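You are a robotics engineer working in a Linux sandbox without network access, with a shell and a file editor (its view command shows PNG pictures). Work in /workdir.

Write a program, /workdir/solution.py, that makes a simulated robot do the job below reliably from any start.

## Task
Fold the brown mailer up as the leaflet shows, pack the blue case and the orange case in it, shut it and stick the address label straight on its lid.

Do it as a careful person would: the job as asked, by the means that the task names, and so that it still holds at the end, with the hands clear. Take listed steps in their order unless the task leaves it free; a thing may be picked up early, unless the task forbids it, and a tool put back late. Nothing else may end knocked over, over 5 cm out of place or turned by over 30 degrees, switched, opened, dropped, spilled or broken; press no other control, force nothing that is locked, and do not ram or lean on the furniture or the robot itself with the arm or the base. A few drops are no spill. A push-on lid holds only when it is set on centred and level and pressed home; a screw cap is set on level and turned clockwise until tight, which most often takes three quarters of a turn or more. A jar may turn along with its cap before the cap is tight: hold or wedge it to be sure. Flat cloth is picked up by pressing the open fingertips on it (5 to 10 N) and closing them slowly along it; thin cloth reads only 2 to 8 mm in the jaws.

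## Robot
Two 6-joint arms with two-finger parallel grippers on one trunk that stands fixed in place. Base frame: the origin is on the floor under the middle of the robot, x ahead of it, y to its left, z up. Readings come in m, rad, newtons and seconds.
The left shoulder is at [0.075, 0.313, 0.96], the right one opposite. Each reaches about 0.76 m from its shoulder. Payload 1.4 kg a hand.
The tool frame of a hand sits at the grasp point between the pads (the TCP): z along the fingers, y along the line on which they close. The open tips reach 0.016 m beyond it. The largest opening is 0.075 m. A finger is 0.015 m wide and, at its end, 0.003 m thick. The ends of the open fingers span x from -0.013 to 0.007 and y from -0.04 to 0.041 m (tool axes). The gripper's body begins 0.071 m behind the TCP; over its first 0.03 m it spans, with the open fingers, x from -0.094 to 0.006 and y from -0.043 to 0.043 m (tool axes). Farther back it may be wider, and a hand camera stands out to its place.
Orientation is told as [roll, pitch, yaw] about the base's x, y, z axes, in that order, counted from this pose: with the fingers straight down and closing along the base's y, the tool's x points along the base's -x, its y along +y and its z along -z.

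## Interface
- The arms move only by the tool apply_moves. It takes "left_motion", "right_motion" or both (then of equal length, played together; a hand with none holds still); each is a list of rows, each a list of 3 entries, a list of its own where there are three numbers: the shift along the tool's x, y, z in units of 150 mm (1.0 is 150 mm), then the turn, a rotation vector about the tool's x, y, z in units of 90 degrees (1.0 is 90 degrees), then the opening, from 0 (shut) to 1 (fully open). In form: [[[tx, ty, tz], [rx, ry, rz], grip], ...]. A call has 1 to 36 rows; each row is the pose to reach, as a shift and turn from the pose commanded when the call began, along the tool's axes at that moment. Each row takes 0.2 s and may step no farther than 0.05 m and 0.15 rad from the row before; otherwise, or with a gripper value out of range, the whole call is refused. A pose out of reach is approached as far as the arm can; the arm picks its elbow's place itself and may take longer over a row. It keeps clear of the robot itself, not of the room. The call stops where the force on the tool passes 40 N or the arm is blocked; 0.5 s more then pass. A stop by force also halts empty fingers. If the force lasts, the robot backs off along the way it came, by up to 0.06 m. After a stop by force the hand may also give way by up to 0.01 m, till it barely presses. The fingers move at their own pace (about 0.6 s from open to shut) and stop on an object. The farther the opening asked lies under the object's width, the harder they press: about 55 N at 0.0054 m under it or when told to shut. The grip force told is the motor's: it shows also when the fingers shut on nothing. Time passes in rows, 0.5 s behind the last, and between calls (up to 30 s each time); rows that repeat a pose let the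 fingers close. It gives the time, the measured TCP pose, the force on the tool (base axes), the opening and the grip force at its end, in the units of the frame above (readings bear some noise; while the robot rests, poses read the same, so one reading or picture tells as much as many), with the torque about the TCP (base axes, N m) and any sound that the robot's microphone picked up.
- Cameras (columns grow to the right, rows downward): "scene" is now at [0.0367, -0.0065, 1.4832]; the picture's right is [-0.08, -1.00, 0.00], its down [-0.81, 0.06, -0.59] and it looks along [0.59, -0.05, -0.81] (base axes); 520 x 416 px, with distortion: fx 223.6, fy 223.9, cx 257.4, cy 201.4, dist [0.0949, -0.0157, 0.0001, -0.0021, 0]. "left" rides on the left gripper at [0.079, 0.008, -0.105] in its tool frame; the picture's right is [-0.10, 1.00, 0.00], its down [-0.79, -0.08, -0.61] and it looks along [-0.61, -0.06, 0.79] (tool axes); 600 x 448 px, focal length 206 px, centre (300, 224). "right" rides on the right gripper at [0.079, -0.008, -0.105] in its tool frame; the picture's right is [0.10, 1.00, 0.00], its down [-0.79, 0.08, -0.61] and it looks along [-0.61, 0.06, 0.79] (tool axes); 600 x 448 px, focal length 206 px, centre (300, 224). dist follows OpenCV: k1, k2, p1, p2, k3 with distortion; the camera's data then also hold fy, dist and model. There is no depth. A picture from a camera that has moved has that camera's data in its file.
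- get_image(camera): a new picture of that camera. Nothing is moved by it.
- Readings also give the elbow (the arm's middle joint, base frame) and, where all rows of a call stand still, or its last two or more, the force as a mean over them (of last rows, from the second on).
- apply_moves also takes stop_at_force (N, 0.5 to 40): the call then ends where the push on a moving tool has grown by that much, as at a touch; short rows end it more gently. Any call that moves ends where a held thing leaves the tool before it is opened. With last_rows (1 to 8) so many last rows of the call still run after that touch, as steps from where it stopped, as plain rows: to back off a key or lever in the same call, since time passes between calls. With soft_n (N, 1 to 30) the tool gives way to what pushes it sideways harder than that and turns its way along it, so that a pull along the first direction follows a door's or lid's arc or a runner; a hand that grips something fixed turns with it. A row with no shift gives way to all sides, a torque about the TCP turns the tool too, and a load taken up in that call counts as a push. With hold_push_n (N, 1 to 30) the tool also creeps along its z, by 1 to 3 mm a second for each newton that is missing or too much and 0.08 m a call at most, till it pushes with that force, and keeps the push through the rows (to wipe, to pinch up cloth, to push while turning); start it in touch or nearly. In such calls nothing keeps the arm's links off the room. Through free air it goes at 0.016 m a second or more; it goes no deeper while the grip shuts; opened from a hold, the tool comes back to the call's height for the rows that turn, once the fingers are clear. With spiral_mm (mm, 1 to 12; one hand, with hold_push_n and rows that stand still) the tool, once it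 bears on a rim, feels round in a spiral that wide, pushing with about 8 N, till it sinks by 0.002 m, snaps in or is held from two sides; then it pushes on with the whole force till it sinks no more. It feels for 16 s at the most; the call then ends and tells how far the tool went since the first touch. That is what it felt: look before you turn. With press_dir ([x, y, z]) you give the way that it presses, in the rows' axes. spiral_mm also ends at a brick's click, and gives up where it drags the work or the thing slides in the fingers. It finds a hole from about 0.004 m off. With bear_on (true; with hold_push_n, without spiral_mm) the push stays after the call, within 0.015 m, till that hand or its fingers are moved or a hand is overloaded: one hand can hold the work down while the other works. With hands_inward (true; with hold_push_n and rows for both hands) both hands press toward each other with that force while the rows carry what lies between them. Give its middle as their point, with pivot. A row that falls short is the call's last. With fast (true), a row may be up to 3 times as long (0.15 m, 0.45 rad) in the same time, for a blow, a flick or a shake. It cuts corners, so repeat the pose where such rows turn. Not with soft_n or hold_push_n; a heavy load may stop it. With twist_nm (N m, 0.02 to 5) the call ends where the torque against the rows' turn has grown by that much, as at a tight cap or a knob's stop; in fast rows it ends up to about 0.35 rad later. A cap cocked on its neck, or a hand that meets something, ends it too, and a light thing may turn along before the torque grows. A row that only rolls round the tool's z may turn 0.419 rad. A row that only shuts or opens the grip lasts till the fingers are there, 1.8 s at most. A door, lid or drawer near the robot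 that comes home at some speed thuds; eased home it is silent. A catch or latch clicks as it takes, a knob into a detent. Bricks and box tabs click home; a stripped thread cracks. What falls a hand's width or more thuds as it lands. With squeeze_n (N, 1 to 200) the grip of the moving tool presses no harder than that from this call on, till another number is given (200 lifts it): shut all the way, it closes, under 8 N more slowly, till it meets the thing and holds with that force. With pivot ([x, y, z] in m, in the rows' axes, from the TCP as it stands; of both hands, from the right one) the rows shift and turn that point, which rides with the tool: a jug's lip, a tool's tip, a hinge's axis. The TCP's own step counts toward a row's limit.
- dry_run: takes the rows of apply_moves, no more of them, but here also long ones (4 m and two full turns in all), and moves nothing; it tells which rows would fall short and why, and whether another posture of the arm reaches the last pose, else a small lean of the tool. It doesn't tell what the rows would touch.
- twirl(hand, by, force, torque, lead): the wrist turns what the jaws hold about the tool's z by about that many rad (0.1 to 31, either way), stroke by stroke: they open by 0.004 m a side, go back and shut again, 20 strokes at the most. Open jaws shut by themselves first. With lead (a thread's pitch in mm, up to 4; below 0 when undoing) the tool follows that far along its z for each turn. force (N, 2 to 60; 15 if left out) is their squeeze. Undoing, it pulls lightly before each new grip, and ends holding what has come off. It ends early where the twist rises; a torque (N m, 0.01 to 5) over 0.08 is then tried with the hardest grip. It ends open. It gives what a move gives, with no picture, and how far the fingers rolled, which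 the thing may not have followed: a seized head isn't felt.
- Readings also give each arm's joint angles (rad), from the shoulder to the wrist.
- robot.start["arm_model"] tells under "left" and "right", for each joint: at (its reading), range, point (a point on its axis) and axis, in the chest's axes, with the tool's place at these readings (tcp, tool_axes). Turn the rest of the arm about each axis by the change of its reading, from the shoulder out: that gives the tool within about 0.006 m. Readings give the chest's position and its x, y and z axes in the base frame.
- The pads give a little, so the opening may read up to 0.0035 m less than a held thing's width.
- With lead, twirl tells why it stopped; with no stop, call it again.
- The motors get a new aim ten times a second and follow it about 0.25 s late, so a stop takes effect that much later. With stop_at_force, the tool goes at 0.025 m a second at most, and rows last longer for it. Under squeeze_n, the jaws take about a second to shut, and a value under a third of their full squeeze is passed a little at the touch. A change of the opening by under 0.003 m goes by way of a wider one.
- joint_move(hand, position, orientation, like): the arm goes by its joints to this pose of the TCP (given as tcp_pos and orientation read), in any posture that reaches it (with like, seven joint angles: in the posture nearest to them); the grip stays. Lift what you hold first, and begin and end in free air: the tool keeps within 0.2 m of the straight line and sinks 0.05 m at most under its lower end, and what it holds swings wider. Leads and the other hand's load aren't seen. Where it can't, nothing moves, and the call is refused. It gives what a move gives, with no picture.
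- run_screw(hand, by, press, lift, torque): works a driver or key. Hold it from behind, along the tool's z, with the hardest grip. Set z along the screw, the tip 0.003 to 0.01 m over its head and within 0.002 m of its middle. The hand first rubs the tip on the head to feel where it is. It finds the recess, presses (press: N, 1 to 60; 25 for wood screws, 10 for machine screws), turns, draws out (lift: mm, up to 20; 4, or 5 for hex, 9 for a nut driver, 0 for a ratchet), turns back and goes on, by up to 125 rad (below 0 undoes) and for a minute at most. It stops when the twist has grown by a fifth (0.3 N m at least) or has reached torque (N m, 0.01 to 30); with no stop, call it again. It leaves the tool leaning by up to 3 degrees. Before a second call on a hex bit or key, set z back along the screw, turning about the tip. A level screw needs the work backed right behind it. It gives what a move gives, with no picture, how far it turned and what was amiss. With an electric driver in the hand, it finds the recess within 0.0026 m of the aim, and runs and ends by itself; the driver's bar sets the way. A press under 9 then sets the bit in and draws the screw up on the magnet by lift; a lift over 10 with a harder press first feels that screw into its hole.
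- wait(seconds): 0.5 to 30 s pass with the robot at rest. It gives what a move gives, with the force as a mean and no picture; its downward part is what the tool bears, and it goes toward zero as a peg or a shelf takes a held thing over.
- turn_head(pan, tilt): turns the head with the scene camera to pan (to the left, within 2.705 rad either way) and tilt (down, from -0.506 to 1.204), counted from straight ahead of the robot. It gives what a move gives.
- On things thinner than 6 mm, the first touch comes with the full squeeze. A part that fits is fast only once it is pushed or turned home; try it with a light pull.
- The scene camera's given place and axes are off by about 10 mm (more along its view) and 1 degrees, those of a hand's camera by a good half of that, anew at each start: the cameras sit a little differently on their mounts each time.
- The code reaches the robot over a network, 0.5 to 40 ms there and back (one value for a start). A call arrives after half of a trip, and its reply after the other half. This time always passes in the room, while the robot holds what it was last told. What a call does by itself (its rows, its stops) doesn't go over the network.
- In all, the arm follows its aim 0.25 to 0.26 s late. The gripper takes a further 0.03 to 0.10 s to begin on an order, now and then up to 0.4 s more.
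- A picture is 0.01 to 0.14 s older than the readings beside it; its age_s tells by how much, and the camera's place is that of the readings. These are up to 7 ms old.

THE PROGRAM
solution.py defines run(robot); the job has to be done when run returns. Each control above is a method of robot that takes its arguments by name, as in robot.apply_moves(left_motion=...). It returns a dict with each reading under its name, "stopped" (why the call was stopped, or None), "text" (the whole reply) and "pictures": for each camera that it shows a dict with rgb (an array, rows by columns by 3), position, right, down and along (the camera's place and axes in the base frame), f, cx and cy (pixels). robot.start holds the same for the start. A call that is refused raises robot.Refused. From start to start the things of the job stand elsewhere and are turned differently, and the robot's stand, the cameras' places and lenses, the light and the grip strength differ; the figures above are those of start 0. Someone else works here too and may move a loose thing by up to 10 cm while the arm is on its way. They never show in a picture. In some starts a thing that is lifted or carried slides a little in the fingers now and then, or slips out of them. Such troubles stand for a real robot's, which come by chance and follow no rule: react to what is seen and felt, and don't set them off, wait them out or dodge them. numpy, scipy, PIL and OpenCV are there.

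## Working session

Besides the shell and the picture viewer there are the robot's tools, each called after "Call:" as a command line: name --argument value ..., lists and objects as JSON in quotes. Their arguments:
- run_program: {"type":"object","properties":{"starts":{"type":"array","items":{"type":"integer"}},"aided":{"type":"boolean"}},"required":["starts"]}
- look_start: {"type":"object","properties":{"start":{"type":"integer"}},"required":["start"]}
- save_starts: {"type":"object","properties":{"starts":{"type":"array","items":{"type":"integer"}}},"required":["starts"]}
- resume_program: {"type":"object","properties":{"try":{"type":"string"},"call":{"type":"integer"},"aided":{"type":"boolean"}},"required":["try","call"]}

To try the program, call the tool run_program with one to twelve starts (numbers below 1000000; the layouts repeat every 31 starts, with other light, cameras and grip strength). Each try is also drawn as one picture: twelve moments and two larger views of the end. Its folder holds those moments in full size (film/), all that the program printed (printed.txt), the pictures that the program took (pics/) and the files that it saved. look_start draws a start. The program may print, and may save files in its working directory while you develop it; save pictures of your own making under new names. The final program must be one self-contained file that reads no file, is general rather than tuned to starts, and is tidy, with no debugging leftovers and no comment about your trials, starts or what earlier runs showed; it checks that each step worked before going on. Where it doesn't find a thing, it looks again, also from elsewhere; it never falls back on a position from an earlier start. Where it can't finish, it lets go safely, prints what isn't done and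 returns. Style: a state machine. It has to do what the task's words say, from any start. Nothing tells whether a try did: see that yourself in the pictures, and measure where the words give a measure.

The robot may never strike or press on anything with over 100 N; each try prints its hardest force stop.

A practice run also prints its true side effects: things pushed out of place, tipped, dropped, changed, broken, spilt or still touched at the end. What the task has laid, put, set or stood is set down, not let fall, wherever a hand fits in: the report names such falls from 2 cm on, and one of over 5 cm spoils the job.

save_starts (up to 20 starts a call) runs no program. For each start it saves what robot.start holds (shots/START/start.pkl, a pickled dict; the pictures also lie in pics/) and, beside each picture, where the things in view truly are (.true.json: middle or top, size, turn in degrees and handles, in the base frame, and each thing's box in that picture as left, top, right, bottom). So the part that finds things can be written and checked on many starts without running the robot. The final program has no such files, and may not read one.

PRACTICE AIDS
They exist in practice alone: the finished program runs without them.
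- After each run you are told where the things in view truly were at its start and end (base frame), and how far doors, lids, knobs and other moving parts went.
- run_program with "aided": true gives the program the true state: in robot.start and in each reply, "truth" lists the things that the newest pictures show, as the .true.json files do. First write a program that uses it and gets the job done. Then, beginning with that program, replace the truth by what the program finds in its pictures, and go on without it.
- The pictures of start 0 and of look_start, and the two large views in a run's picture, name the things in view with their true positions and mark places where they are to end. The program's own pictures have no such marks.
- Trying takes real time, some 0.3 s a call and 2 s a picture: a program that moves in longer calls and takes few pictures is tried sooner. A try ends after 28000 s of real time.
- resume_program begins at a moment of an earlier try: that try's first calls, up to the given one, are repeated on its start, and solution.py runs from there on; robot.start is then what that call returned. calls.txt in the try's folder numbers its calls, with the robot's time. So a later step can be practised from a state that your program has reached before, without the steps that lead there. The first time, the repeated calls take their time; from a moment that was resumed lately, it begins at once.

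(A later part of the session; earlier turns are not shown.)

```bash
cd /workdir; cat src/a_geom.py src/b_rig.py src/c_model.py
```

```text
import re
from functools import cached_property

import cv2
import numpy as np
from scipy.ndimage import gaussian_filter1d
from scipy.optimize import least_squares
from scipy.sparse.csgraph import dijkstra
from scipy.spatial.transform import Rotation

# ---------------------------------------------------------------- geometry

TABLE = 0.74
HANDS = ("left", "right")
SIDE = {"left": 1, "right": -1}
OTHER = {"left": "right", "right": "left"}
DOWN = np.diag([-1.0, 1.0, -1.0])
EX, EY, EZ = np.eye(3)
DEG = np.pi / 180


def rot_x(a):
    c, s = np.cos(a), np.sin(a)
    return np.array([[1, 0, 0], [0, c, -s], [0, s, c]])


def rot_y(a):
    c, s = np.cos(a), np.sin(a)
    return np.array([[c, 0, s], [0, 1, 0], [-s, 0, c]])


def rot_z(a):
    c, s = np.cos(a), np.sin(a)
    return np.array([[c, -s, 0], [s, c, 0], [0, 0, 1]])


def rot(vector):
    return cv2.Rodrigues(np.asarray(vector, float))[0]


def rotvec(R):
    return Rotation.from_matrix(R).as_rotvec()


def unit(v):
    v = np.asarray(v, float)
    return v / np.linalg.norm(v)


def wrap(a, period=2 * np.pi):
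    return (a + period / 2) % period - period / 2


def aim(fingers, camera_side):
    """Tool axes with the fingers along one direction and the camera toward another."""
    z = unit(fingers)
    y = unit(np.cross(z, camera_side))
    return np.array([np.cross(y, z), y, z]).T


# ---------------------------------------------------------------- arm kinematics

Q_LOW = np.array([-2.583, -1.536, 0.44, -1.536, 0.035, -2.059])
Q_HIGH = np.array([3.019, 2.059, 3.054, 1.536, 3.107, 2.059])
UPPER, FORE, FORE_BEND = 0.264, np.hypot(0.245, 0.06), np.arctan2(0.06, 0.245)
REACH = 0.5134
WRIST = np.array([0.044, 0, 0.1663])
SAG = np.outer([0, 0.002, 0.0017, 0.006, 0.007, 0.008], [10, 8, 4, 4, 8]) * (np.arange(6)[:, None] < [2, 3, 3, 4, 6])


def shoulder(hand):
    return np.array([0.06, 0.3 * SIDE[hand], 0.96])


def solve_joints(hand, p, R):
    """Joint angles that give a tool pose, or come nearest to it; and how much of the arm's reach is left there."""
    s = SIDE[hand]
    w = p - R @ WRIST - shoulder(hand)
    pan = np.arctan2(w[1], w[0])
    M = rot_z(-pan) @ R @ DOWN
    pitch, lean, roll = np.arctan2(M[0, 2], M[2, 2]), -np.arcsin(M[1, 2]), np.arctan2(M[1, 0], M[1, 1])
    r, z = np.hypot(w[0], w[1]) - 0.02 + 0.074 * np.sin(pitch), w[2] + 0.074 * np.cos(pitch)
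    bend = np.arccos(np.clip((min(r * r + z * z, REACH ** 2) - UPPER ** 2 - FORE ** 2) / (2 * UPPER * FORE), -1, 1))
    q2 = np.arctan2(r, z) - np.arctan2(FORE * np.sin(bend), UPPER + FORE * np.cos(bend))
    q3 = bend + FORE_BEND
    return np.array([-s * pan, q2, q3, pitch - q2 - q3 + np.pi, np.pi / 2 + s * lean, s * roll]), REACH - np.hypot(r, z)


def joints_for(hand, p, R):
    return solve_joints(hand, p, R)[0]


def chain(hand, q):
    """Tool position and axes at some joint angles, with a point on each joint's axis and its direction."""
    s = SIDE[hand]
    R = rot_z(-s * q[0])
    points, axes = [shoulder(hand), shoulder(hand) + R @ [0.02, 0, 0]], [-s * EZ] + [R[:, 1]] * 3
    for angle, link in ((q[1], [0, 0, UPPER]), (q[2] - np.pi / 2, [0.245, 0, 0.06]), (q[3] - np.pi / 2, [0, 0, -0.074])):
        R = R @ rot_y(angle)
        points.append(points[-1] + R @ link)
    axes.append(s * R[:, 0])
    R = R @ rot_x(s * (q[4] - np.pi / 2)) @ rot_z(s * q[5])
    axes.append(s * R[:, 2])
    return points[-1] + R @ DOWN @ WRIST, R @ DOWN, np.array(points + points[-1:]), np.array(axes)


def sagged(hand, q):
    """Joint angles as the arm's own weight bends them."""
    p, R, points, axes = chain(hand, q)
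    masses = np.array([(points[1] + points[2]) / 2, (points[2] + points[3]) / 2, points[3], points[4], p - R @ [0.04, 0, 0.11]])
    arms = masses[None] - points[:, None]
    return q + np.sum(SAG * (axes[:, None, 1] * arms[..., 0] - axes[:, None, 0] * arms[..., 1]), 1)


# ---------------------------------------------------------------- moving the arms

OPENING = 0.075
TIP = 0.016
STIFFNESS = np.array([80.0, 80.0, 80.0, 11.0, 10.0, 10.0])
FRICTION_LAG = np.array([3.0, 7.5, 6.0, 4.5, 4.5, 4.5]) * 1e-3
USUAL_OFFSETS, USUAL_SHIFT = np.array([0, -0.03, 0.01, 0, 0, 0]), np.array([0.004, 0, -0.001])


class Trouble(Exception):
    """A step could not be done."""


class Way:
    """A waypoint: true tool position and axes, the opening, and the force that the fingertips are to exert."""

    def __init__(self, p, R, grip, push=(0, 0, 0)):
        self.p, self.R, self.grip, self.push = np.array(p, float), R, grip, np.array(push, float)

    @property
    def tip(self):
        return self.p + self.R[:, 2] * TIP

    def back(self, distance, grip=None):
        """The waypoint drawn back along the fingers, with no push."""
        return self.but(-self.R[:, 2] * distance, grip, (0, 0, 0))

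    def but(self, shift=(0, 0, 0), grip=None, push=None):
        return Way(self.p + shift, self.R, self.grip if grip is None else grip, self.push if push is None else push)

    def toward(self, other, t):
        return Way(self.p + (other.p - self.p) * t, self.R @ rot(rotvec(self.R.T @ other.R) * t),
                   self.grip + (other.grip - self.grip) * t, self.push + (other.push - self.push) * t)


def at_tip(point, R, grip=0.0, finger=0, push=(0, 0, 0)):
    """The waypoint that puts the end of a finger (+1, -1; 0 for their middle) at a point."""
    return Way(point - R @ [0, finger * grip * OPENING / 2, TIP], R, grip, push)


def in_steps(last, goals, step, turn, ramp=1.0):
    """Rows (a waypoint for each hand) that lead through others with no more than a given shift, turn and change of force."""
    rows = []
    for goal in goals:
        n = max(max(np.linalg.norm(way.p - last[h].p) / step, np.linalg.norm(rotvec(last[h].R.T @ way.R)) / turn,
                    np.linalg.norm(way.push - last[h].push) / ramp) for h, way in goal.items())
        n = max(1, int(np.ceil(n - 1e-6)))
        rows += [{h: last[h].toward(way, k / n) for h, way in goal.items()} for k in range(1, n + 1)]
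        last = goal
    return rows


class Arm:
    """One arm: what it was last told, and how its readings map to where it truly is."""

    def __init__(self, hand, reply):
        self.hand = hand
        self.offsets, self.shift = USUAL_OFFSETS, USUAL_SHIFT
        self.mount_p, self.mount_R = np.zeros(3), np.eye(3)
        self.trend = np.zeros(6)
        self.update(reply)
        self.resync(self.gap / OPENING)

    def update(self, reply):
        h = self.hand
        self.read = (np.array(reply[h + "_tcp_pos"], float),
                     Rotation.from_euler("xyz", reply[h + "_orientation"]).as_matrix() @ DOWN)
        self.force = np.array(reply[h + "_wrist_force"], float)
        self.gap = float(reply[h + "_finger_gap"])

    def resync(self, grip):
        self.told = self.read
        self.goal = Way(*self.pose, min(grip, 1.0))
        self.last_q = joints_for(self.hand, *self.read)

    @property
    def pose(self):
        p, R = chain(self.hand, sagged(self.hand, joints_for(self.hand, *self.read)) + self.offsets)[:2]
        return p + self.shift, R

    @property
    def now(self):
        return Way(*self.pose, min(self.gap / OPENING, 1.0))

    def tip(self, finger=0):
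        p, R = self.pose
        return p + R @ [0, finger * self.gap / 2, TIP]

    def stiffness(self, way):
        """The force that each metre of lag at the fingertips stands for."""
        p, R, points, axes = chain(self.hand, joints_for(self.hand, way.p, way.R))
        levers = np.cross(axes, way.tip - points)
        return np.linalg.inv(levers.T @ (levers / STIFFNESS[:, None]))

    def joint_margin(self, way):
        """How far the arm is from the end of its joints' range at a waypoint; a quarter metre of reach counts as a radian."""
        q, reach = solve_joints(self.hand, way.p - self.shift, way.R)
        return min(np.delete(q - self.offsets - Q_LOW, 2).min(), (Q_HIGH - q + self.offsets).min(), 4 * reach)

    def order(self, way):
        """The pose to command for a waypoint, allowing for the joints' offsets, softness and friction."""
        if self.joint_margin(way) < -0.06:
            raise Trouble("a pose is out of the %s arm's reach" % self.hand)
        q = joints_for(self.hand, way.p - self.shift, way.R)
        p, R, points, axes = chain(self.hand, q)
        torque = np.sum(axes * np.cross(p + R[:, 2] * TIP - points, way.push), 1)
        q = 2 * q - sagged(self.hand, q) - self.offsets + torque / STIFFNESS
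        self.trend = np.clip(self.trend + (q - self.last_q) / FRICTION_LAG, -1, 1)
        self.last_q = q
        return chain(self.hand, np.clip(q + self.trend * FRICTION_LAG, Q_LOW + 0.01, Q_HIGH - 0.01))[:2]


class Rig:
    """Both arms and the cameras."""

    def __init__(self, robot):
        self.robot = robot
        self.reply = robot.start
        self.clicks = 0
        self.arms = {h: Arm(h, robot.start) for h in HANDS}

    def __getitem__(self, hand):
        return self.arms[hand]

    def take(self, reply):
        self.reply = reply
        self.clicks += "heard: click" in reply["text"]
        for arm in self.arms.values():
            arm.update(reply)
        dev_reply(self, reply)  #DEV

    def wait(self, seconds):
        self.take(self.robot.wait(seconds=seconds))

    def move(self, paths, step=0.035, turn=0.11, ramp=2.0, rest=0, **options):
        """Lead one or both hands through waypoints, in step with each other. Tells whether they got there."""
        paths = {h: path if isinstance(path, list) else [path] for h, path in paths.items()}
        goals = [{h: path[min(i, len(path) - 1)] for h, path in paths.items()} for i in range(max(map(len, paths.values())))]
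        ways = in_steps({h: self[h].goal for h in paths}, goals, step, turn, ramp)
        rows = [{h: Way(*self[h].order(way[h]), way[h].grip) for h in paths} for way in ways + ways[-1:] * rest]
        while rows:
            rows = in_steps({h: Way(*self[h].told, self[h].goal.grip) for h in rows[0]}, rows, 0.049, 0.148)
            played = self._play(rows[:36], options)
            if not played:
                dev_moved(self, paths, False)  #DEV
                return False
            if self.reply["stopped"]:
                held = {h: Way(*arm.order(arm.goal), arm.goal.grip) for h, arm in self.arms.items() if h not in paths}
                rows, played = [held | row for row in rows], played - 1
            rows = rows[played:]
        dev_moved(self, paths, True)  #DEV
        for h in paths:
            self[h].goal = goals[-1][h]
        return True

    def _play(self, rows, options):
        """Play up to 36 rows. Tells how many of them were begun, or 0 if it is no use going on."""
        motion = {}
        for h in rows[0]:
            p, R = self[h].told
            motion[h + "_motion"] = [[(R.T @ (row[h].p - p) / 0.15).tolist(), (rotvec(R.T @ row[h].R) / (np.pi / 2)).tolist(),
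                                      float(np.clip(row[h].grip, 0, 1))] for row in rows]
        self.take(self.robot.apply_moves(**motion, **options))
        text, stop = self.reply["text"], re.search(r"stopped in row (\d+)", self.reply["text"])
        if self.reply["stopped"] is None and "out of reach" not in text and "robot's body" not in text:
            for h, row in rows[-1].items():
                self[h].told = row.p, row.R
            return len(rows)
        reached = rows[int(stop[1]) - 1 if stop else -1]
        for h, row in reached.items():
            self[h].resync(row.grip)
        if self.reply["stopped"]:
            for arm in self.arms.values():
                arm.told = arm.read
        loose = re.search(r"row (\d+) \((\w+) hand\): the held thing left the tool", text)
        if loose and (self[loose[2]].gap > 0.0012 or self[loose[2]].goal.grip):
            return int(loose[1])
        return 0


# ---------------------------------------------------------------- shapes of the mailer and the arms

CARD = 0.003
FLOOR_X, FLOOR_Y, EAR_X, WALL = 83.3, 49.4, 80.0, 55.2
LID_X, LID_Y, FLAP_Y = 72.0, 104.7, 200.2


def both_ways(half):
    return half + [(-x, y) for x, y in half[::-1] if x]


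def panel_table():
    """Each panel: its parent, a point and the axis of its crease, and its outline in the flat blank (mm)."""
    panels = {
        "floor": (None, (0, FLOOR_Y), -EX, both_ways([(FLOOR_X, -FLOOR_Y), (FLOOR_X, FLOOR_Y)])),
        "front": ("floor", (0, -FLOOR_Y), -EX, both_ways([(0, -93.5), (8, -97), (12, -104), (80, -104), (80, -FLOOR_Y)])),
        "back": ("floor", (0, FLOOR_Y), EX, both_ways([(80, FLOOR_Y), (80, LID_Y)])),
        "lid": ("back", (0, LID_Y), EX, both_ways([(LID_X, LID_Y), (LID_X, FLAP_Y)])),
        "flap": ("lid", (0, FLAP_Y), EX, both_ways([(67.3, FLAP_Y), (67.3, 225), (64.5, 237), (57, 245), (45, 248)]))}
    ear = [(80, 52.7), (120, 52.7), (124.3, 57), (124.3, 87), (100, 101), (80, 102.5)]
    at_sides = {
        "front ear": ("front", EAR_X, [(x, -y) for x, y in ear[::-1]]),
        "back ear": ("back", EAR_X, ear),
        "outer": ("floor", FLOOR_X, [(FLOOR_X, -51.2), (138.5, -51.2), (138.5, 51.2), (FLOOR_X, 51.2)]),
        "top": ("outer", 138.5, [(138.5, -47), (145, -47), (145, 47), (138.5, 47)]),
        "inner": ("top", 145, [(145, -46.7), (198.3, -44), (198.3, -9), (201, -9), (201, 9), (198.3, 9), (198.3, 44), (145, 46.7)]),
        "wing": ("lid", LID_X, [(72, 107), (80, 108), (90, 113.5), (105, 128.5), (117, 147), (117, 176.5), (72, 193)])}
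    for hand in HANDS:
        s = -SIDE[hand]
        for name, (parent, crease, outline) in at_sides.items():
            parent = parent if parent in panels else hand + " " + parent
            panels[hand + " " + name] = (parent, (s * crease, 0), -s * EY, [(s * x, y) for x, y in outline[::s]])
    return {name: (parent, np.array([*point, 500 * CARD]) / 1000, axis, np.array([[x, y, 500 * CARD] for x, y in outline]) / 1000)
            for name, (parent, point, axis, outline) in panels.items()}


PANELS = panel_table()


class Thing:
    """Something on the table: its place in metres, its turns and folds in degrees. Its own points are in millimetres."""

    def __init__(self, **state):
        self.state = state
        self.middle = np.array([self["x"], self["y"], TABLE + self["z"]])
        self.R = rot_z(self["yaw"] * DEG) @ rot_y(self["roll"] * DEG) @ rot_x(self["pitch"] * DEG)

    def __getitem__(self, name):
        return self.state.get(name, 0.0)

    def but(self, changes=None, **more):
        return type(self)(**self.state | (changes or {}) | more)

    def at(self, x, y, z):
        return self.middle + self.way(x, y, z) / 1000

    def way(self, x, y, z):
        return self.R @ np.array([x, y, z], float)

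    def own(self, point):
        return (point - self.middle) @ self.R * 1000

    def placed(self, own, point, yaw):
        """The thing turned to a yaw, with one of its own points at a point of the table."""
        x, y = np.array(point[:2]) - rot_z(yaw * DEG)[:2, :2] @ own / 1000
        return self.but(x=x, y=y, yaw=yaw)

    def toward(self, other, t):
        return self.but(x=self["x"] + (other["x"] - self["x"]) * t, y=self["y"] + (other["y"] - self["y"]) * t,
                        yaw=self["yaw"] + wrap(other["yaw"] - self["yaw"], 360) * t)


class Block(Thing):
    """A box that stands on its middle point."""
    SIZE = np.zeros(3)

    def slabs(self):
        """The plates that it is made of: their axes, origin, outline in their middle plane and thickness."""
        corners = np.array([(1, -1, 1), (1, 1, 1), (-1, 1, 1), (-1, -1, 1)]) * self.SIZE / 2
        return [(self.R, self.middle, corners, self.SIZE[2])]

    def distance(self, points):
        out = abs((points - self.middle) @ self.R - [0, 0, self.SIZE[2] / 2]) - self.SIZE / 2
        return np.linalg.norm(np.maximum(out, 0), axis=1) + np.minimum(out.max(1), 0)


class Case(Block):
    SIZE = np.array([0.044, 0.078, 0.017])


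class Feeder(Block):
    SIZE = np.array([0.12, 0.118, 0.075])


class Label(Block):
    SIZE = np.array([0.05, 0.07, 0.0004])


class Mailer(Thing):
    """The blank with its folds. Its x runs to its right side, its y to the lid. "plate" lifts the floor off the back wall.
    With "propped", its height is such that its lowest corner touches the table."""

    def __init__(self, **state):
        super().__init__(**state)
        if self["propped"]:
            self.middle[2] += TABLE + CARD / 2 - min((outline @ R[2] + t[2]).min() for R, t, outline, _ in self.slabs())
            del self.frames

    @cached_property
    def frames(self):
        """For each panel the turn and shift that take it from the flat blank to its place in the room."""
        frames = {None: (self.R, self.middle)}
        for name, (parent, point, axis, _) in PANELS.items():
            R, t = frames[parent]
            angle = self[name] + (self["plate"] if name in ("floor", "back") else 0)
            turn = rot(axis * angle * DEG)
            frames[name] = R @ turn, t + R @ (point - turn @ point)
        del frames[None]
        return frames

    def slabs(self):
        return [(R, t, PANELS[name][3], CARD) for name, (R, t) in self.frames.items()]

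    def on(self, panel, x, y, z=1.5):
        """Where a point of the flat blank is now, and the axes of its panel."""
        R, t = self.frames[panel]
        return R @ [x, y, z] / 1000 + t, R


def polygon_distance(points, outline):
    """Distance of plane points from a polygon, below zero inside it."""
    a, d = outline[None, :, :2], (np.roll(outline, -1, 0) - outline)[None, :, :2]
    w = points[:, None, :2] - a
    t = np.clip(np.sum(w * d, 2) / np.sum(d * d, 2), 0, 1)
    distance = np.linalg.norm(w - t[..., None] * d, axis=2).min(1)
    crossing = ((w[..., 1] < 0) != (w[..., 1] < d[..., 1])) & (w[..., 0] < w[..., 1] * d[..., 0] / (d[..., 1] + 1e-12))
    return np.where(crossing.sum(1) % 2, -distance, distance)


def finger_balls():
    """Balls (x, y, z, radius) that fill one finger, with its pad in the plane y = 0."""
    balls = []
    for z, flare in ((14.5, -7), (11, -11), (6, -16), (0, -21), (-8, -28), (-18, -37), (-30, -49), (-44, -66), (-60, -90)):
        r = min(1.5 + 0.13 * (14.5 - z), 11)
        balls += [(x, r, z, r) for x in np.linspace(flare + r, 6 - r, 2 + int((6 - flare) / (2 * r + 2)))]
    return np.array(balls + [(x, 11, -78, 13) for x in np.linspace(-81, -7, 4)]) / 1000


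FINGER_BALLS = finger_balls()
HAND_BALLS = np.array([(x, y, -86, 16) for x in (-78, -55, -32, -10) for y in (-28, -9, 9, 28)]
                      + [(-44, 0, z, 31) for z in (-112, -135, -160, -185)]
                      + [(x, 0, -105, 12) for x in (0, 20, 40, 60)] + [(82, 0, -115, 27)]) / 1000


def arm_balls(hand, way):
    """Balls that fill an arm at a waypoint."""
    finger = FINGER_BALLS + [0, way.grip * OPENING / 2, 0, 0]
    balls = np.vstack([finger, finger * [1, -1, 1, 1], HAND_BALLS])
    balls[:, :3] = balls[:, :3] @ way.R.T + way.p
    points, axes = chain(hand, joints_for(hand, way.p, way.R))[2:]
    outward = SIDE[hand] * axes[4]
    links = [(*(points[4] + outward * d), 0.033) for d in (0.04, 0.065)] + [(*(points[3] + points[4]) / 2 + outward * 0.035, 0.036)]
    links += [(*(points[3] + (points[2] - points[3]) * t), 0.042 + 0.015 * t) for t in np.linspace(0, 1, 8)]
    return np.vstack([balls, links])


def gap_between(a, b):
    return (np.linalg.norm(a[:, None, :3] - b[None, :, :3], axis=2) - a[:, 3:] - b[:, 3]).min()
```

```bash
cd /workdir; cat src/d_plan.py src/e_see.py
```

```text
# ---------------------------------------------------------------- finding a way through the room

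PARK = {h: Way([0.3, 0.42 * SIDE[h], 1.0], DOWN, 1.0) for h in HANDS}
TRUNK_X, TRUNK_Z = 0.16, 0.87


def best_of(options, gaps_of, enough):
    """Of some (cost, option) pairs the one that gains most: its least gap, up to enough, less its cost. Also that gap."""
    best, gain, room = None, -np.inf, -np.inf
    for cost, option in sorted(options, key=lambda pair: pair[0]):
        if enough - cost <= gain:
            break
        least = enough
        for gap in gaps_of(option):
            least = min(least, gap)
            if least - cost <= gain:
                break
        else:
            best, gain, room = option, least - cost, least
    return best, room


class Space:
    """What one arm has to keep clear of."""

    def __init__(self, arm, blocks, mailer=None, other=None):
        self.arm, self.hand, self.blocks = arm, arm.hand, dict(blocks)
        self.frames = mailer.frames if mailer else {}
        self.other = arm_balls(OTHER[arm.hand], other) if other else None

    def gaps(self, way):
        """The room that is left at a waypoint, to each thing."""
        balls = arm_balls(self.hand, way)
        points, radius = balls[:, :3], balls[:, 3]
        gaps = {"joints": 0.4 * self.arm.joint_margin(way), "table": (points[:, 2] - radius).min() - TABLE,
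                "trunk": (np.maximum(points[:, 0] - TRUNK_X, points[:, 2] - TRUNK_Z) - radius).min() + 0.01}
        for name, block in self.blocks.items():
            gaps[name] = (block.distance(points) - radius).min()
        for name, (R, t) in self.frames.items():
            own = (points - t) @ R
            height = abs(own[:, 2] - CARD / 2)
            near = height - radius < 0.04
            if near.any():
                aside = np.maximum(polygon_distance(own[near], PANELS[name][3]), 0)
                gaps[name] = (np.hypot(aside, height[near]) - radius[near]).min() - CARD / 2
        if self.other is not None:
            gaps["other arm"] = gap_between(balls, self.other) - 0.01
        return gaps

    def gap(self, way, but=()):
        return min(gap for name, gap in self.gaps(way).items() if name not in but)

    def line(self, a, b):
        """Waypoints from one pose to another: straight for the tool when they are close, else for the joints."""
        qa, qb = joints_for(self.hand, a.p, a.R), joints_for(self.hand, b.p, b.R)
        n = int(max(np.linalg.norm(b.p - a.p) / 0.025, abs(qb - qa).max() / 0.09)) + 1
        steps = np.linspace(0, 1, n + 1)[1:]
        if abs(qb - qa).max() < 0.9 and np.allclose(a.R, b.R):
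            return [a.toward(b, t) for t in steps]
        return [Way(*chain(self.hand, qa + (qb - qa) * t)[:2], a.grip + (b.grip - a.grip) * t) for t in steps]

    def route(self, start, goal, margin=0.02):
        """A short clear chain of lines between two poses: by way of poses above and behind them, else of random ones."""
        if self.arm.joint_margin(goal) < -0.02:
            raise Trouble("a pose is out of the %s arm's reach" % self.hand)
        ends = [(end, min(margin, self.gap(end) - 0.002)) for end in (start, goal)]

        def clear(way):
            return self.gap(way) >= min([margin] + [gap + 0.1 * np.linalg.norm(way.p - end.p) for end, gap in ends])

        detours = [end.but(EZ * up - end.R[:, 2] * back + EY * SIDE[self.hand] * out) for end in (start, goal)
                   for up, back, out in ((0.04, 0, 0), (0, 0.05, 0), (0.04, 0.08, 0), (0.1, 0, 0), (0.05, 0.02, 0.1))]
        detours += [Way([x, y * SIDE[self.hand], z], DOWN, goal.grip) for x, y, z in ((0.3, 0.42, 1.0), (0.33, 0.25, 0.95))]
        nodes, checked = [start, goal], {}
        random = np.random.default_rng(0)
        qa, qb = joints_for(self.hand, start.p, start.R), joints_for(self.hand, goal.p, goal.R)
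        for spread in (0.1, 0.2, 0.3, 0.5, 0.7, 0):
            nodes += [way for way in detours if clear(way)]
            ways = self._search(nodes, checked, clear)
            if ways:
                return ways
            detours = [Way(*chain(self.hand, np.clip(qa + (qb - qa) * t + random.normal(0, spread, 6), Q_LOW + 0.08, Q_HIGH - 0.08))[:2],
                           goal.grip) for t in np.clip(random.uniform(-0.3, 1.3, 30), 0, 1)]
        raise Trouble("the %s arm finds no clear way" % self.hand)

    def _search(self, nodes, checked, clear):
        """The shortest way from the first node to the second, testing lines only as they come into question."""
        joints = np.array([joints_for(self.hand, way.p, way.R) for way in nodes]) * [1.5, 1.5, 1.5, 1, 1, 0.4]
        cost = np.linalg.norm(joints[:, None] - joints, axis=2) + 0.2
        for leg in checked:
            if not checked[leg]:
                cost[leg] = np.inf
        for _ in range(120):
            length, before = dijkstra(cost, indices=0, return_predecessors=True)
            if not np.isfinite(length[1]):
                break
            legs, i = [], 1
            while i:
                legs.insert(0, (before[i], i))
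                i = before[i]
            for leg in legs:
                if leg not in checked:
                    ways = self.line(nodes[leg[0]], nodes[leg[1]])
                    order = sorted(range(len(ways)), key=lambda k: (k % 4, k))
                    checked[leg] = ways if all(clear(ways[k]) for k in order) else None
                if not checked[leg]:
                    cost[leg] = np.inf
                    break
            else:
                return [way for leg in legs for way in checked[leg]]


# ---------------------------------------------------------------- finding things in pictures

# For each colour: a strong and a weak channel, and the logarithm of their ratio (per unit of the table's warmth, and beyond).
TINTS = {"card": (0, 2, 1, 0.12), "orange": (0, 1, 0.4, 0.33), "blue": (2, 0, -1, 0.38), "paper": (2, 0, -1, -0.15)}


class View:
    """A picture without its distortion, the place and axes of its camera, and what the arms hide in it."""

    def __init__(self, picture, p, R, warmth=None, arms=()):
        self.p, self.R, self.warmth = p, R, warmth
        self.focal = np.array([picture["f"], picture.get("fy", picture["f"])])
        self.centre = np.array([picture["cx"], picture["cy"]])
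        self.rgb = np.float32(picture["rgb"])
        self.size = self.rgb.shape[1::-1]
        if "dist" in picture:
            K = np.array([[self.focal[0], 0, self.centre[0]], [0, self.focal[1], self.centre[1]], [0, 0, 1]])
            maps = cv2.initUndistortRectifyMap(K, np.array(picture["dist"], float), None, K, self.size, cv2.CV_32FC1)
            self.rgb = np.maximum(cv2.remap(self.rgb, *maps, cv2.INTER_CUBIC), 0)
        self.open = np.float32(self.rgb.max(2) > 0)
        for ball in arms:
            depth = self.depth(ball[:3])
            if depth > ball[3] + 0.02:
                radius = (ball[3] + 0.002 + 0.012 * depth) * self.focal[0] * np.linalg.norm(ball[:3] - p) / depth ** 2
                cv2.circle(self.open, tuple(np.int32(self.project(ball[:3]))), int(radius + 1), 0, -1)

    def depth(self, points):
        return (points - self.p) @ self.R[:, 2]

    def project(self, points):
        own = (points - self.p) @ self.R
        return np.clip(own[..., :2] / np.maximum(own[..., 2:], 0.005) * self.focal + self.centre, -3000, 3000)

    @cached_property
    def colour(self):
        """How much more red than blue each pixel holds, how much green beside them, and how bright it is; as logarithms."""
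        red, green, blue = cv2.split(np.log(cv2.GaussianBlur(self.rgb, (0, 0), 0.7) + 4))
        return red - blue, green - (red + blue) / 2, green

    @cached_property
    def table_light(self):
        return np.percentile(self.colour[2][abs(self.colour[0] - self.warmth) < 0.04], 70)

    def evidence(self, name):
        """For each pixel, how much it speaks for a thing of a colour."""
        warmth, light = self.colour[0] - self.warmth, self.colour[2] - self.table_light
        if name == "card":
            return np.where((warmth > 0.12) & (warmth < 0.95), 1.0, -1.0)
        if name == "dark":
            return np.where((warmth < -0.22) & (light < -0.5), 1.0, -0.5)
        if name == "bright":
            return np.where((warmth < -0.08) & (light > -0.25), 1.0, -0.5)
        return np.where((self.tint(name) > 8) & (light > -1.7), 1.0, 0.0)

    def tint(self, name):
        """A picture that is above zero on things of a colour, and blends evenly across their edges."""
        channels = cv2.split(self.rgb + 4)
        if name == "bright":
            return (channels[1] - 0.65 * np.exp(self.table_light)) / 4
        strong, weak, share, beyond = TINTS[name]
        ratio = np.exp((share * self.warmth + beyond) / 2)
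        return channels[strong] / ratio - channels[weak] * ratio

    def outline(self, thing):
        """A mask of what a thing would cover."""
        mask = np.zeros(self.size[::-1], np.uint8)
        for R, t, outline, thickness in thing.slabs():
            faces = np.vstack([outline + EZ * thickness / 2, outline - EZ * thickness / 2]) @ R.T + t
            cv2.fillConvexPoly(mask, cv2.convexHull(np.int32(self.project(faces) * 16)), 1, cv2.LINE_8, 4)
        return mask


def sample(image, pixels):
    pixels = np.float32(pixels)
    rows = pixels.reshape(-1, pixels.shape[-2], 2)
    return cv2.remap(np.float32(image), rows[..., 0], rows[..., 1], cv2.INTER_LINEAR).reshape(pixels.shape[:-1])


def plan_grid(x, y, z, step):
    """Points of a level grid over two ranges."""
    X, Y = np.meshgrid(np.arange(*x, step), np.arange(*y, step), indexing="ij")
    return np.stack([X, Y, np.full_like(X, z)], -1)


def table_warmth(view):
    """The table's colour: the shade that is most common along with that of the card, which is a fixed step warmer."""
    pixels = view.project(plan_grid((0.25, 0.68), (-0.3, 0.35), TABLE, 0.004))
    warmth, _, light = (sample(channel, pixels) for channel in view.colour)
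    warmth = warmth[(sample(view.open, pixels) > 0.99) & (light > 4.3)]
    shades = np.arange(-0.1, 0.45, 0.01)
    share = [np.mean(abs(warmth - w) < 0.03) * (np.mean(abs(warmth - w - 0.235) < 0.04) + 0.02) for w in shades]
    return float(np.median(warmth[abs(warmth - shades[np.argmax(share)]) < 0.05]))


def search(view, thing, evidence, turns, x, y, height=0.0, step=0.004):
    """Try a thing at all places of two ranges and at some turns: the best one, and how well the evidence fills it."""
    reach = max(np.linalg.norm(outline @ R.T + t - thing.middle, axis=1).max() for R, t, outline, _ in thing.slabs()) + 0.03
    n = int(reach / step)
    grid = plan_grid((x[0] - n * step, x[1] + n * step), (y[0] - n * step, y[1] + n * step), TABLE + height, step)
    field = sample(evidence * view.open, view.project(grid))
    near = view.project(plan_grid((-n - 0.01, n), (-n - 0.01, n), 0, 1) * step + [thing["x"], thing["y"], TABLE + height])
    best = (-np.inf, thing, 0.0)
    for turn in turns:
        turned = thing.but(yaw=thing["yaw"] + turn)
        shape = sample(view.outline(turned), near)
        score = cv2.matchTemplate(field, shape, cv2.TM_CCORR)
        i, j = np.unravel_index(score.argmax(), score.shape)
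        if score[i, j] > best[0]:
            best = score[i, j], turned.but(x=grid[i + n, j + n, 0], y=grid[i + n, j + n, 1]), score[i, j] / max(shape.sum(), 1)
    return best[1:]


def rim_of(thing, step=0.004):
    """Points along the rims of a thing's plates: the plate's number, the point and the way that the rim runs there."""
    rim = []
    for i, (_, _, outline, _) in enumerate(thing.slabs()):
        for a, b in zip(outline, np.roll(outline, -1, 0)):
            n = int(np.linalg.norm(b - a) / step - 0.5)
            rim += [(i, *(a + (b - a) * (k + 1) / (n + 1)), *unit(b - a)) for k in range(n)]
    rim = np.array(rim)
    return np.int32(rim[:, 0]), rim[:, 1:4], rim[:, 4:]


def carried(slabs, index, points):
    """Points of plates, taken into the room."""
    R, t = (np.array([slab[k] for slab in slabs])[index] for k in (0, 1))
    return np.einsum("nij,nj->ni", R, points) + t


def skyline(view, thing, rim):
    """The rim points that a view should show against the background: plate, point, and the outward way in the picture."""
    slabs, (index, points, runs) = thing.slabs(), rim
    half = np.array([slab[3] / 2 for slab in slabs])[index, None] * EZ
    here, ahead, above = (view.project(carried(slabs, index, points + d)) for d in (0, runs * 1e-3, half))
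    normal = (ahead - here)[:, ::-1] * [1, -1]
    length = np.linalg.norm(normal, axis=1)
    normal = np.vstack([normal, -normal]) / (np.tile(length, 2)[:, None] + 1e-9)
    index, length = np.tile(index, 2), np.tile(length, 2)
    points = np.tile(points, (2, 1)) + np.tile(half, (2, 1)) * np.sign(np.sum(np.tile(above - here, (2, 1)) * normal, 1))[:, None]
    room = carried(slabs, index, points)
    probes = view.project(room)[:, None] + normal[:, None] * np.array([2.0, 3.5])[:, None]
    depth = view.depth(room)
    keep = (sample(view.outline(thing), probes).max(1) < 0.3) & (sample(view.open, probes).min(1) > 0.99)
    keep &= (depth > 0.04) & (length * depth > 0.25e-3 * view.focal[0])
    return index[keep], points[keep], normal[keep]


def edge_offsets(tint, view, pixels, normals, spans):
    """How far outward of some pixels a colour ends, and whether it does so clearly."""
    steps = np.arange(-int(spans.max()) - 4, int(spans.max()) + 4.1, 0.5)
    lines = pixels[:, None] + normals[:, None] * steps[:, None]
    profile, free = sample(tint, lines), sample(view.open, lines) > 0.99
    level = gaussian_filter1d(profile, 1.5)
    fall = -gaussian_filter1d(profile, 2.0, order=1)
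    crossing = (np.roll(level, 4, 1) > 0) & (np.roll(level, -4, 1) < 0) & np.roll(free, 5, 1) & np.roll(free, -5, 1)
    peak = crossing & (fall >= np.roll(fall, 1, 1)) & (fall > np.roll(fall, -1, 1)) & (fall > 0.8) & (abs(steps) <= spans[:, None])
    k = np.clip(np.argmax(peak * np.sqrt(abs(fall)) * np.exp(-(steps / spans[:, None]) ** 2), 1), 1, len(steps) - 2)
    rows = np.arange(len(k))
    a, b, c = fall[rows, k - 1], fall[rows, k], fall[rows, k + 1]
    return steps[k] + 0.25 * np.clip((a - c) / (a - 2 * b + c - 1e-9), -1, 1), peak[rows, k]


class Fit:
    """A thing laid onto its skyline in some views. free tells what may change in its state, and by about how much."""

    def __init__(self, thing, views, free, colour="card"):
        names, prior = list(free), np.array(list(free.values()), float)
        start, rim = np.array([thing[name] for name in names]), rim_of(thing)
        tints = [view.tint(colour) for view in views]
        shift, information = np.zeros(len(names)), np.eye(len(names))
        self.thing, self.count, self.share = thing, 0, 0.0
        for looseness in (1.0, 0.8, 0.55, 0.35, 0.2, 0.1, 0.05, 0.0):
            rows = self._measure(views, tints, rim, names, prior, looseness)
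            if not rows:
                break
            slopes, offsets, found, spans, pixel = (np.concatenate(part) for part in zip(*rows))
            move = np.zeros(len(names))
            for tightness in (0.5, 0.35, 0.25, 0.2, 0.2):
                miss = offsets - slopes @ move
                weight = found / (1 + (miss / np.maximum(spans * tightness, np.maximum(0.7 * pixel, 1.2e-3))) ** 2) ** 2
                weight = weight / np.maximum(spans * tightness, 0.003) ** 2
                information = slopes.T @ (slopes * weight[:, None]) + np.eye(len(names))
                move = np.linalg.solve(information, slopes.T @ (weight * offsets) - shift)
            shift = shift + move
            self.thing = thing.but(dict(zip(names, start + shift * prior)))
            agrees = found & (abs(offsets - slopes @ move) < np.maximum(pixel, 0.002))
            self.count, self.share = int(agrees.sum()), float(agrees.mean())
        self.spread = dict(zip(names, np.sqrt(np.diag(np.linalg.inv(information))) * prior))

    def _measure(self, views, tints, rim, names, prior, looseness):
        """For each skyline point, in metres across the view: how it moves with the state and where the edge is seen."""
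        thing, rows = self.thing, []
        nudged = [thing.but({name: thing[name] + 0.01 * size}).slabs() for name, size in zip(names, prior)]
        for view, tint in zip(views, tints):
            index, points, normals = skyline(view, thing, rim)
            if len(index):
                room = carried(thing.slabs(), index, points)
                pixels, pixel = view.project(room), view.depth(room) / view.focal[0]
                slopes = np.array([np.sum((view.project(carried(slabs, index, points)) - pixels) * normals, 1) for slabs in nudged]).T * 100
                spans = np.minimum(np.maximum(2.5, 0.003 / pixel) + 2 * looseness * np.linalg.norm(slopes, axis=1), 45)
                offsets, found = edge_offsets(tint, view, pixels, normals, spans)
                rows.append((slopes * pixel[:, None], offsets * pixel, found, spans * pixel, pixel))
        return rows


def fingertips(rgb):
    """The pixels of the two open fingertips in a hand's picture, if they stand against an even, bright ground."""
    grey = rgb.mean(2)
    top, left = 150, 190
    part = grey[top:250, left:410]
    dark, bright = np.percentile(part, 5), np.percentile(part[:60], 60)
    mask = cv2.morphologyEx(np.uint8(part < dark + 0.42 * (bright - dark)), cv2.MORPH_OPEN, np.ones((3, 3), np.uint8))
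    labels, tips = cv2.connectedComponents(mask)[1], []
    for columns in (slice(15, 80), slice(145, 205)):
        found = labels[-1, columns][labels[-1, columns] > 0]
        if not len(found):
            return None
        ys, xs = np.nonzero(labels == np.bincount(found).argmax())
        if ys.min() < 8:
            return None
        u, v = int(round(xs[ys <= ys.min() + 1].mean())) + left, ys.min() + top
        patch = grey[v - 6:v + 7, u - 11:u + 12]
        ground = np.r_[patch[1:4, 5:-5].ravel(), patch[3:8, 3:6].ravel(), patch[3:8, -6:-3].ravel()]
        contrast = np.median(ground) - np.percentile(grey[v + 6:v + 12, u - 5:u + 6], 25)
        if ground.std() >= 0.1 * contrast:
            return None
        cover = np.clip((np.median(ground) - patch[:, 4:-4]) / contrast, -0.2, 1)
        width, solid = cover.sum(1), np.clip(cover - 0.15, 0, 1)
        k = np.argmax(width > 2)
        row = k - (width[k] - 2) / (width[k] - width[k - 1])
        tips.append([u + np.interp(row + 2, np.arange(13), solid @ np.arange(-7, 8) / (solid.sum(1) + 1e-9)), v - 6 + row])
    return np.array(tips)


class Bench:
    """The table as the scene camera sees it: its near edge, and how far points are from whatever else stands on it."""
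    X, Y, STEP = (0.08, 0.98), (-0.8, 0.85), 0.005

    def __init__(self, view, things):
        warmth, green, light = view.colour
        bare = (abs(warmth - view.warmth) < 0.075) & (light > view.table_light - 0.7)
        bare &= abs(green - np.median(green[bare])) < 0.05
        grid = plan_grid(self.X, self.Y, TABLE, self.STEP)
        x, y = grid[..., 0], grid[..., 1]
        wide = cv2.morphologyEx(np.uint8(sample(bare, view.project(grid)) > 0.5), cv2.MORPH_OPEN, np.ones((5, 5), np.uint8))
        columns = wide.sum(0) > 12
        self.edge = np.median(x[wide.argmax(0), 0][columns & (y[0] < 0.5)]) + 0.008
        on_table = (x > self.edge + 0.012) & (y > y[0][columns].min() + 0.02)
        for thing in things:
            bare |= cv2.dilate(view.outline(thing), np.ones((9, 9), np.uint8)) > 0
        taken = on_table & (sample(bare, view.project(grid)) < 0.5)
        _, labels, stats, _ = cv2.connectedComponentsWithStats(np.uint8(taken))
        taken &= stats[labels, cv2.CC_STAT_AREA] > 5
        self.levels = []
        for height, probes in ((0.018, ()), (0.095, (0.015, 0.03, 0.045)), (0.27, (0.07, 0.1, 0.13, 0.16))):
            for z in probes:
                taken &= sample(~bare * view.open, view.project(grid + EZ * z)) > 0.5
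            taken &= (x > self.edge + 0.36) | (height < 0.1)
            self.levels.append((height, cv2.distanceTransform(np.uint8(~taken), cv2.DIST_L2, 5).clip(0, 200) * self.STEP))

    def distance(self, points):
        rows, columns = self.levels[0][1].shape
        i = np.clip(np.int32((points[:, 0] - self.X[0]) / self.STEP + 0.5), 0, rows - 1)
        j = np.clip(np.int32((points[:, 1] - self.Y[0]) / self.STEP + 0.5), 0, columns - 1)
        return np.min([np.hypot(field[i, j], np.maximum(points[:, 2] - TABLE - height, 0)) for height, field in self.levels], 0)
```

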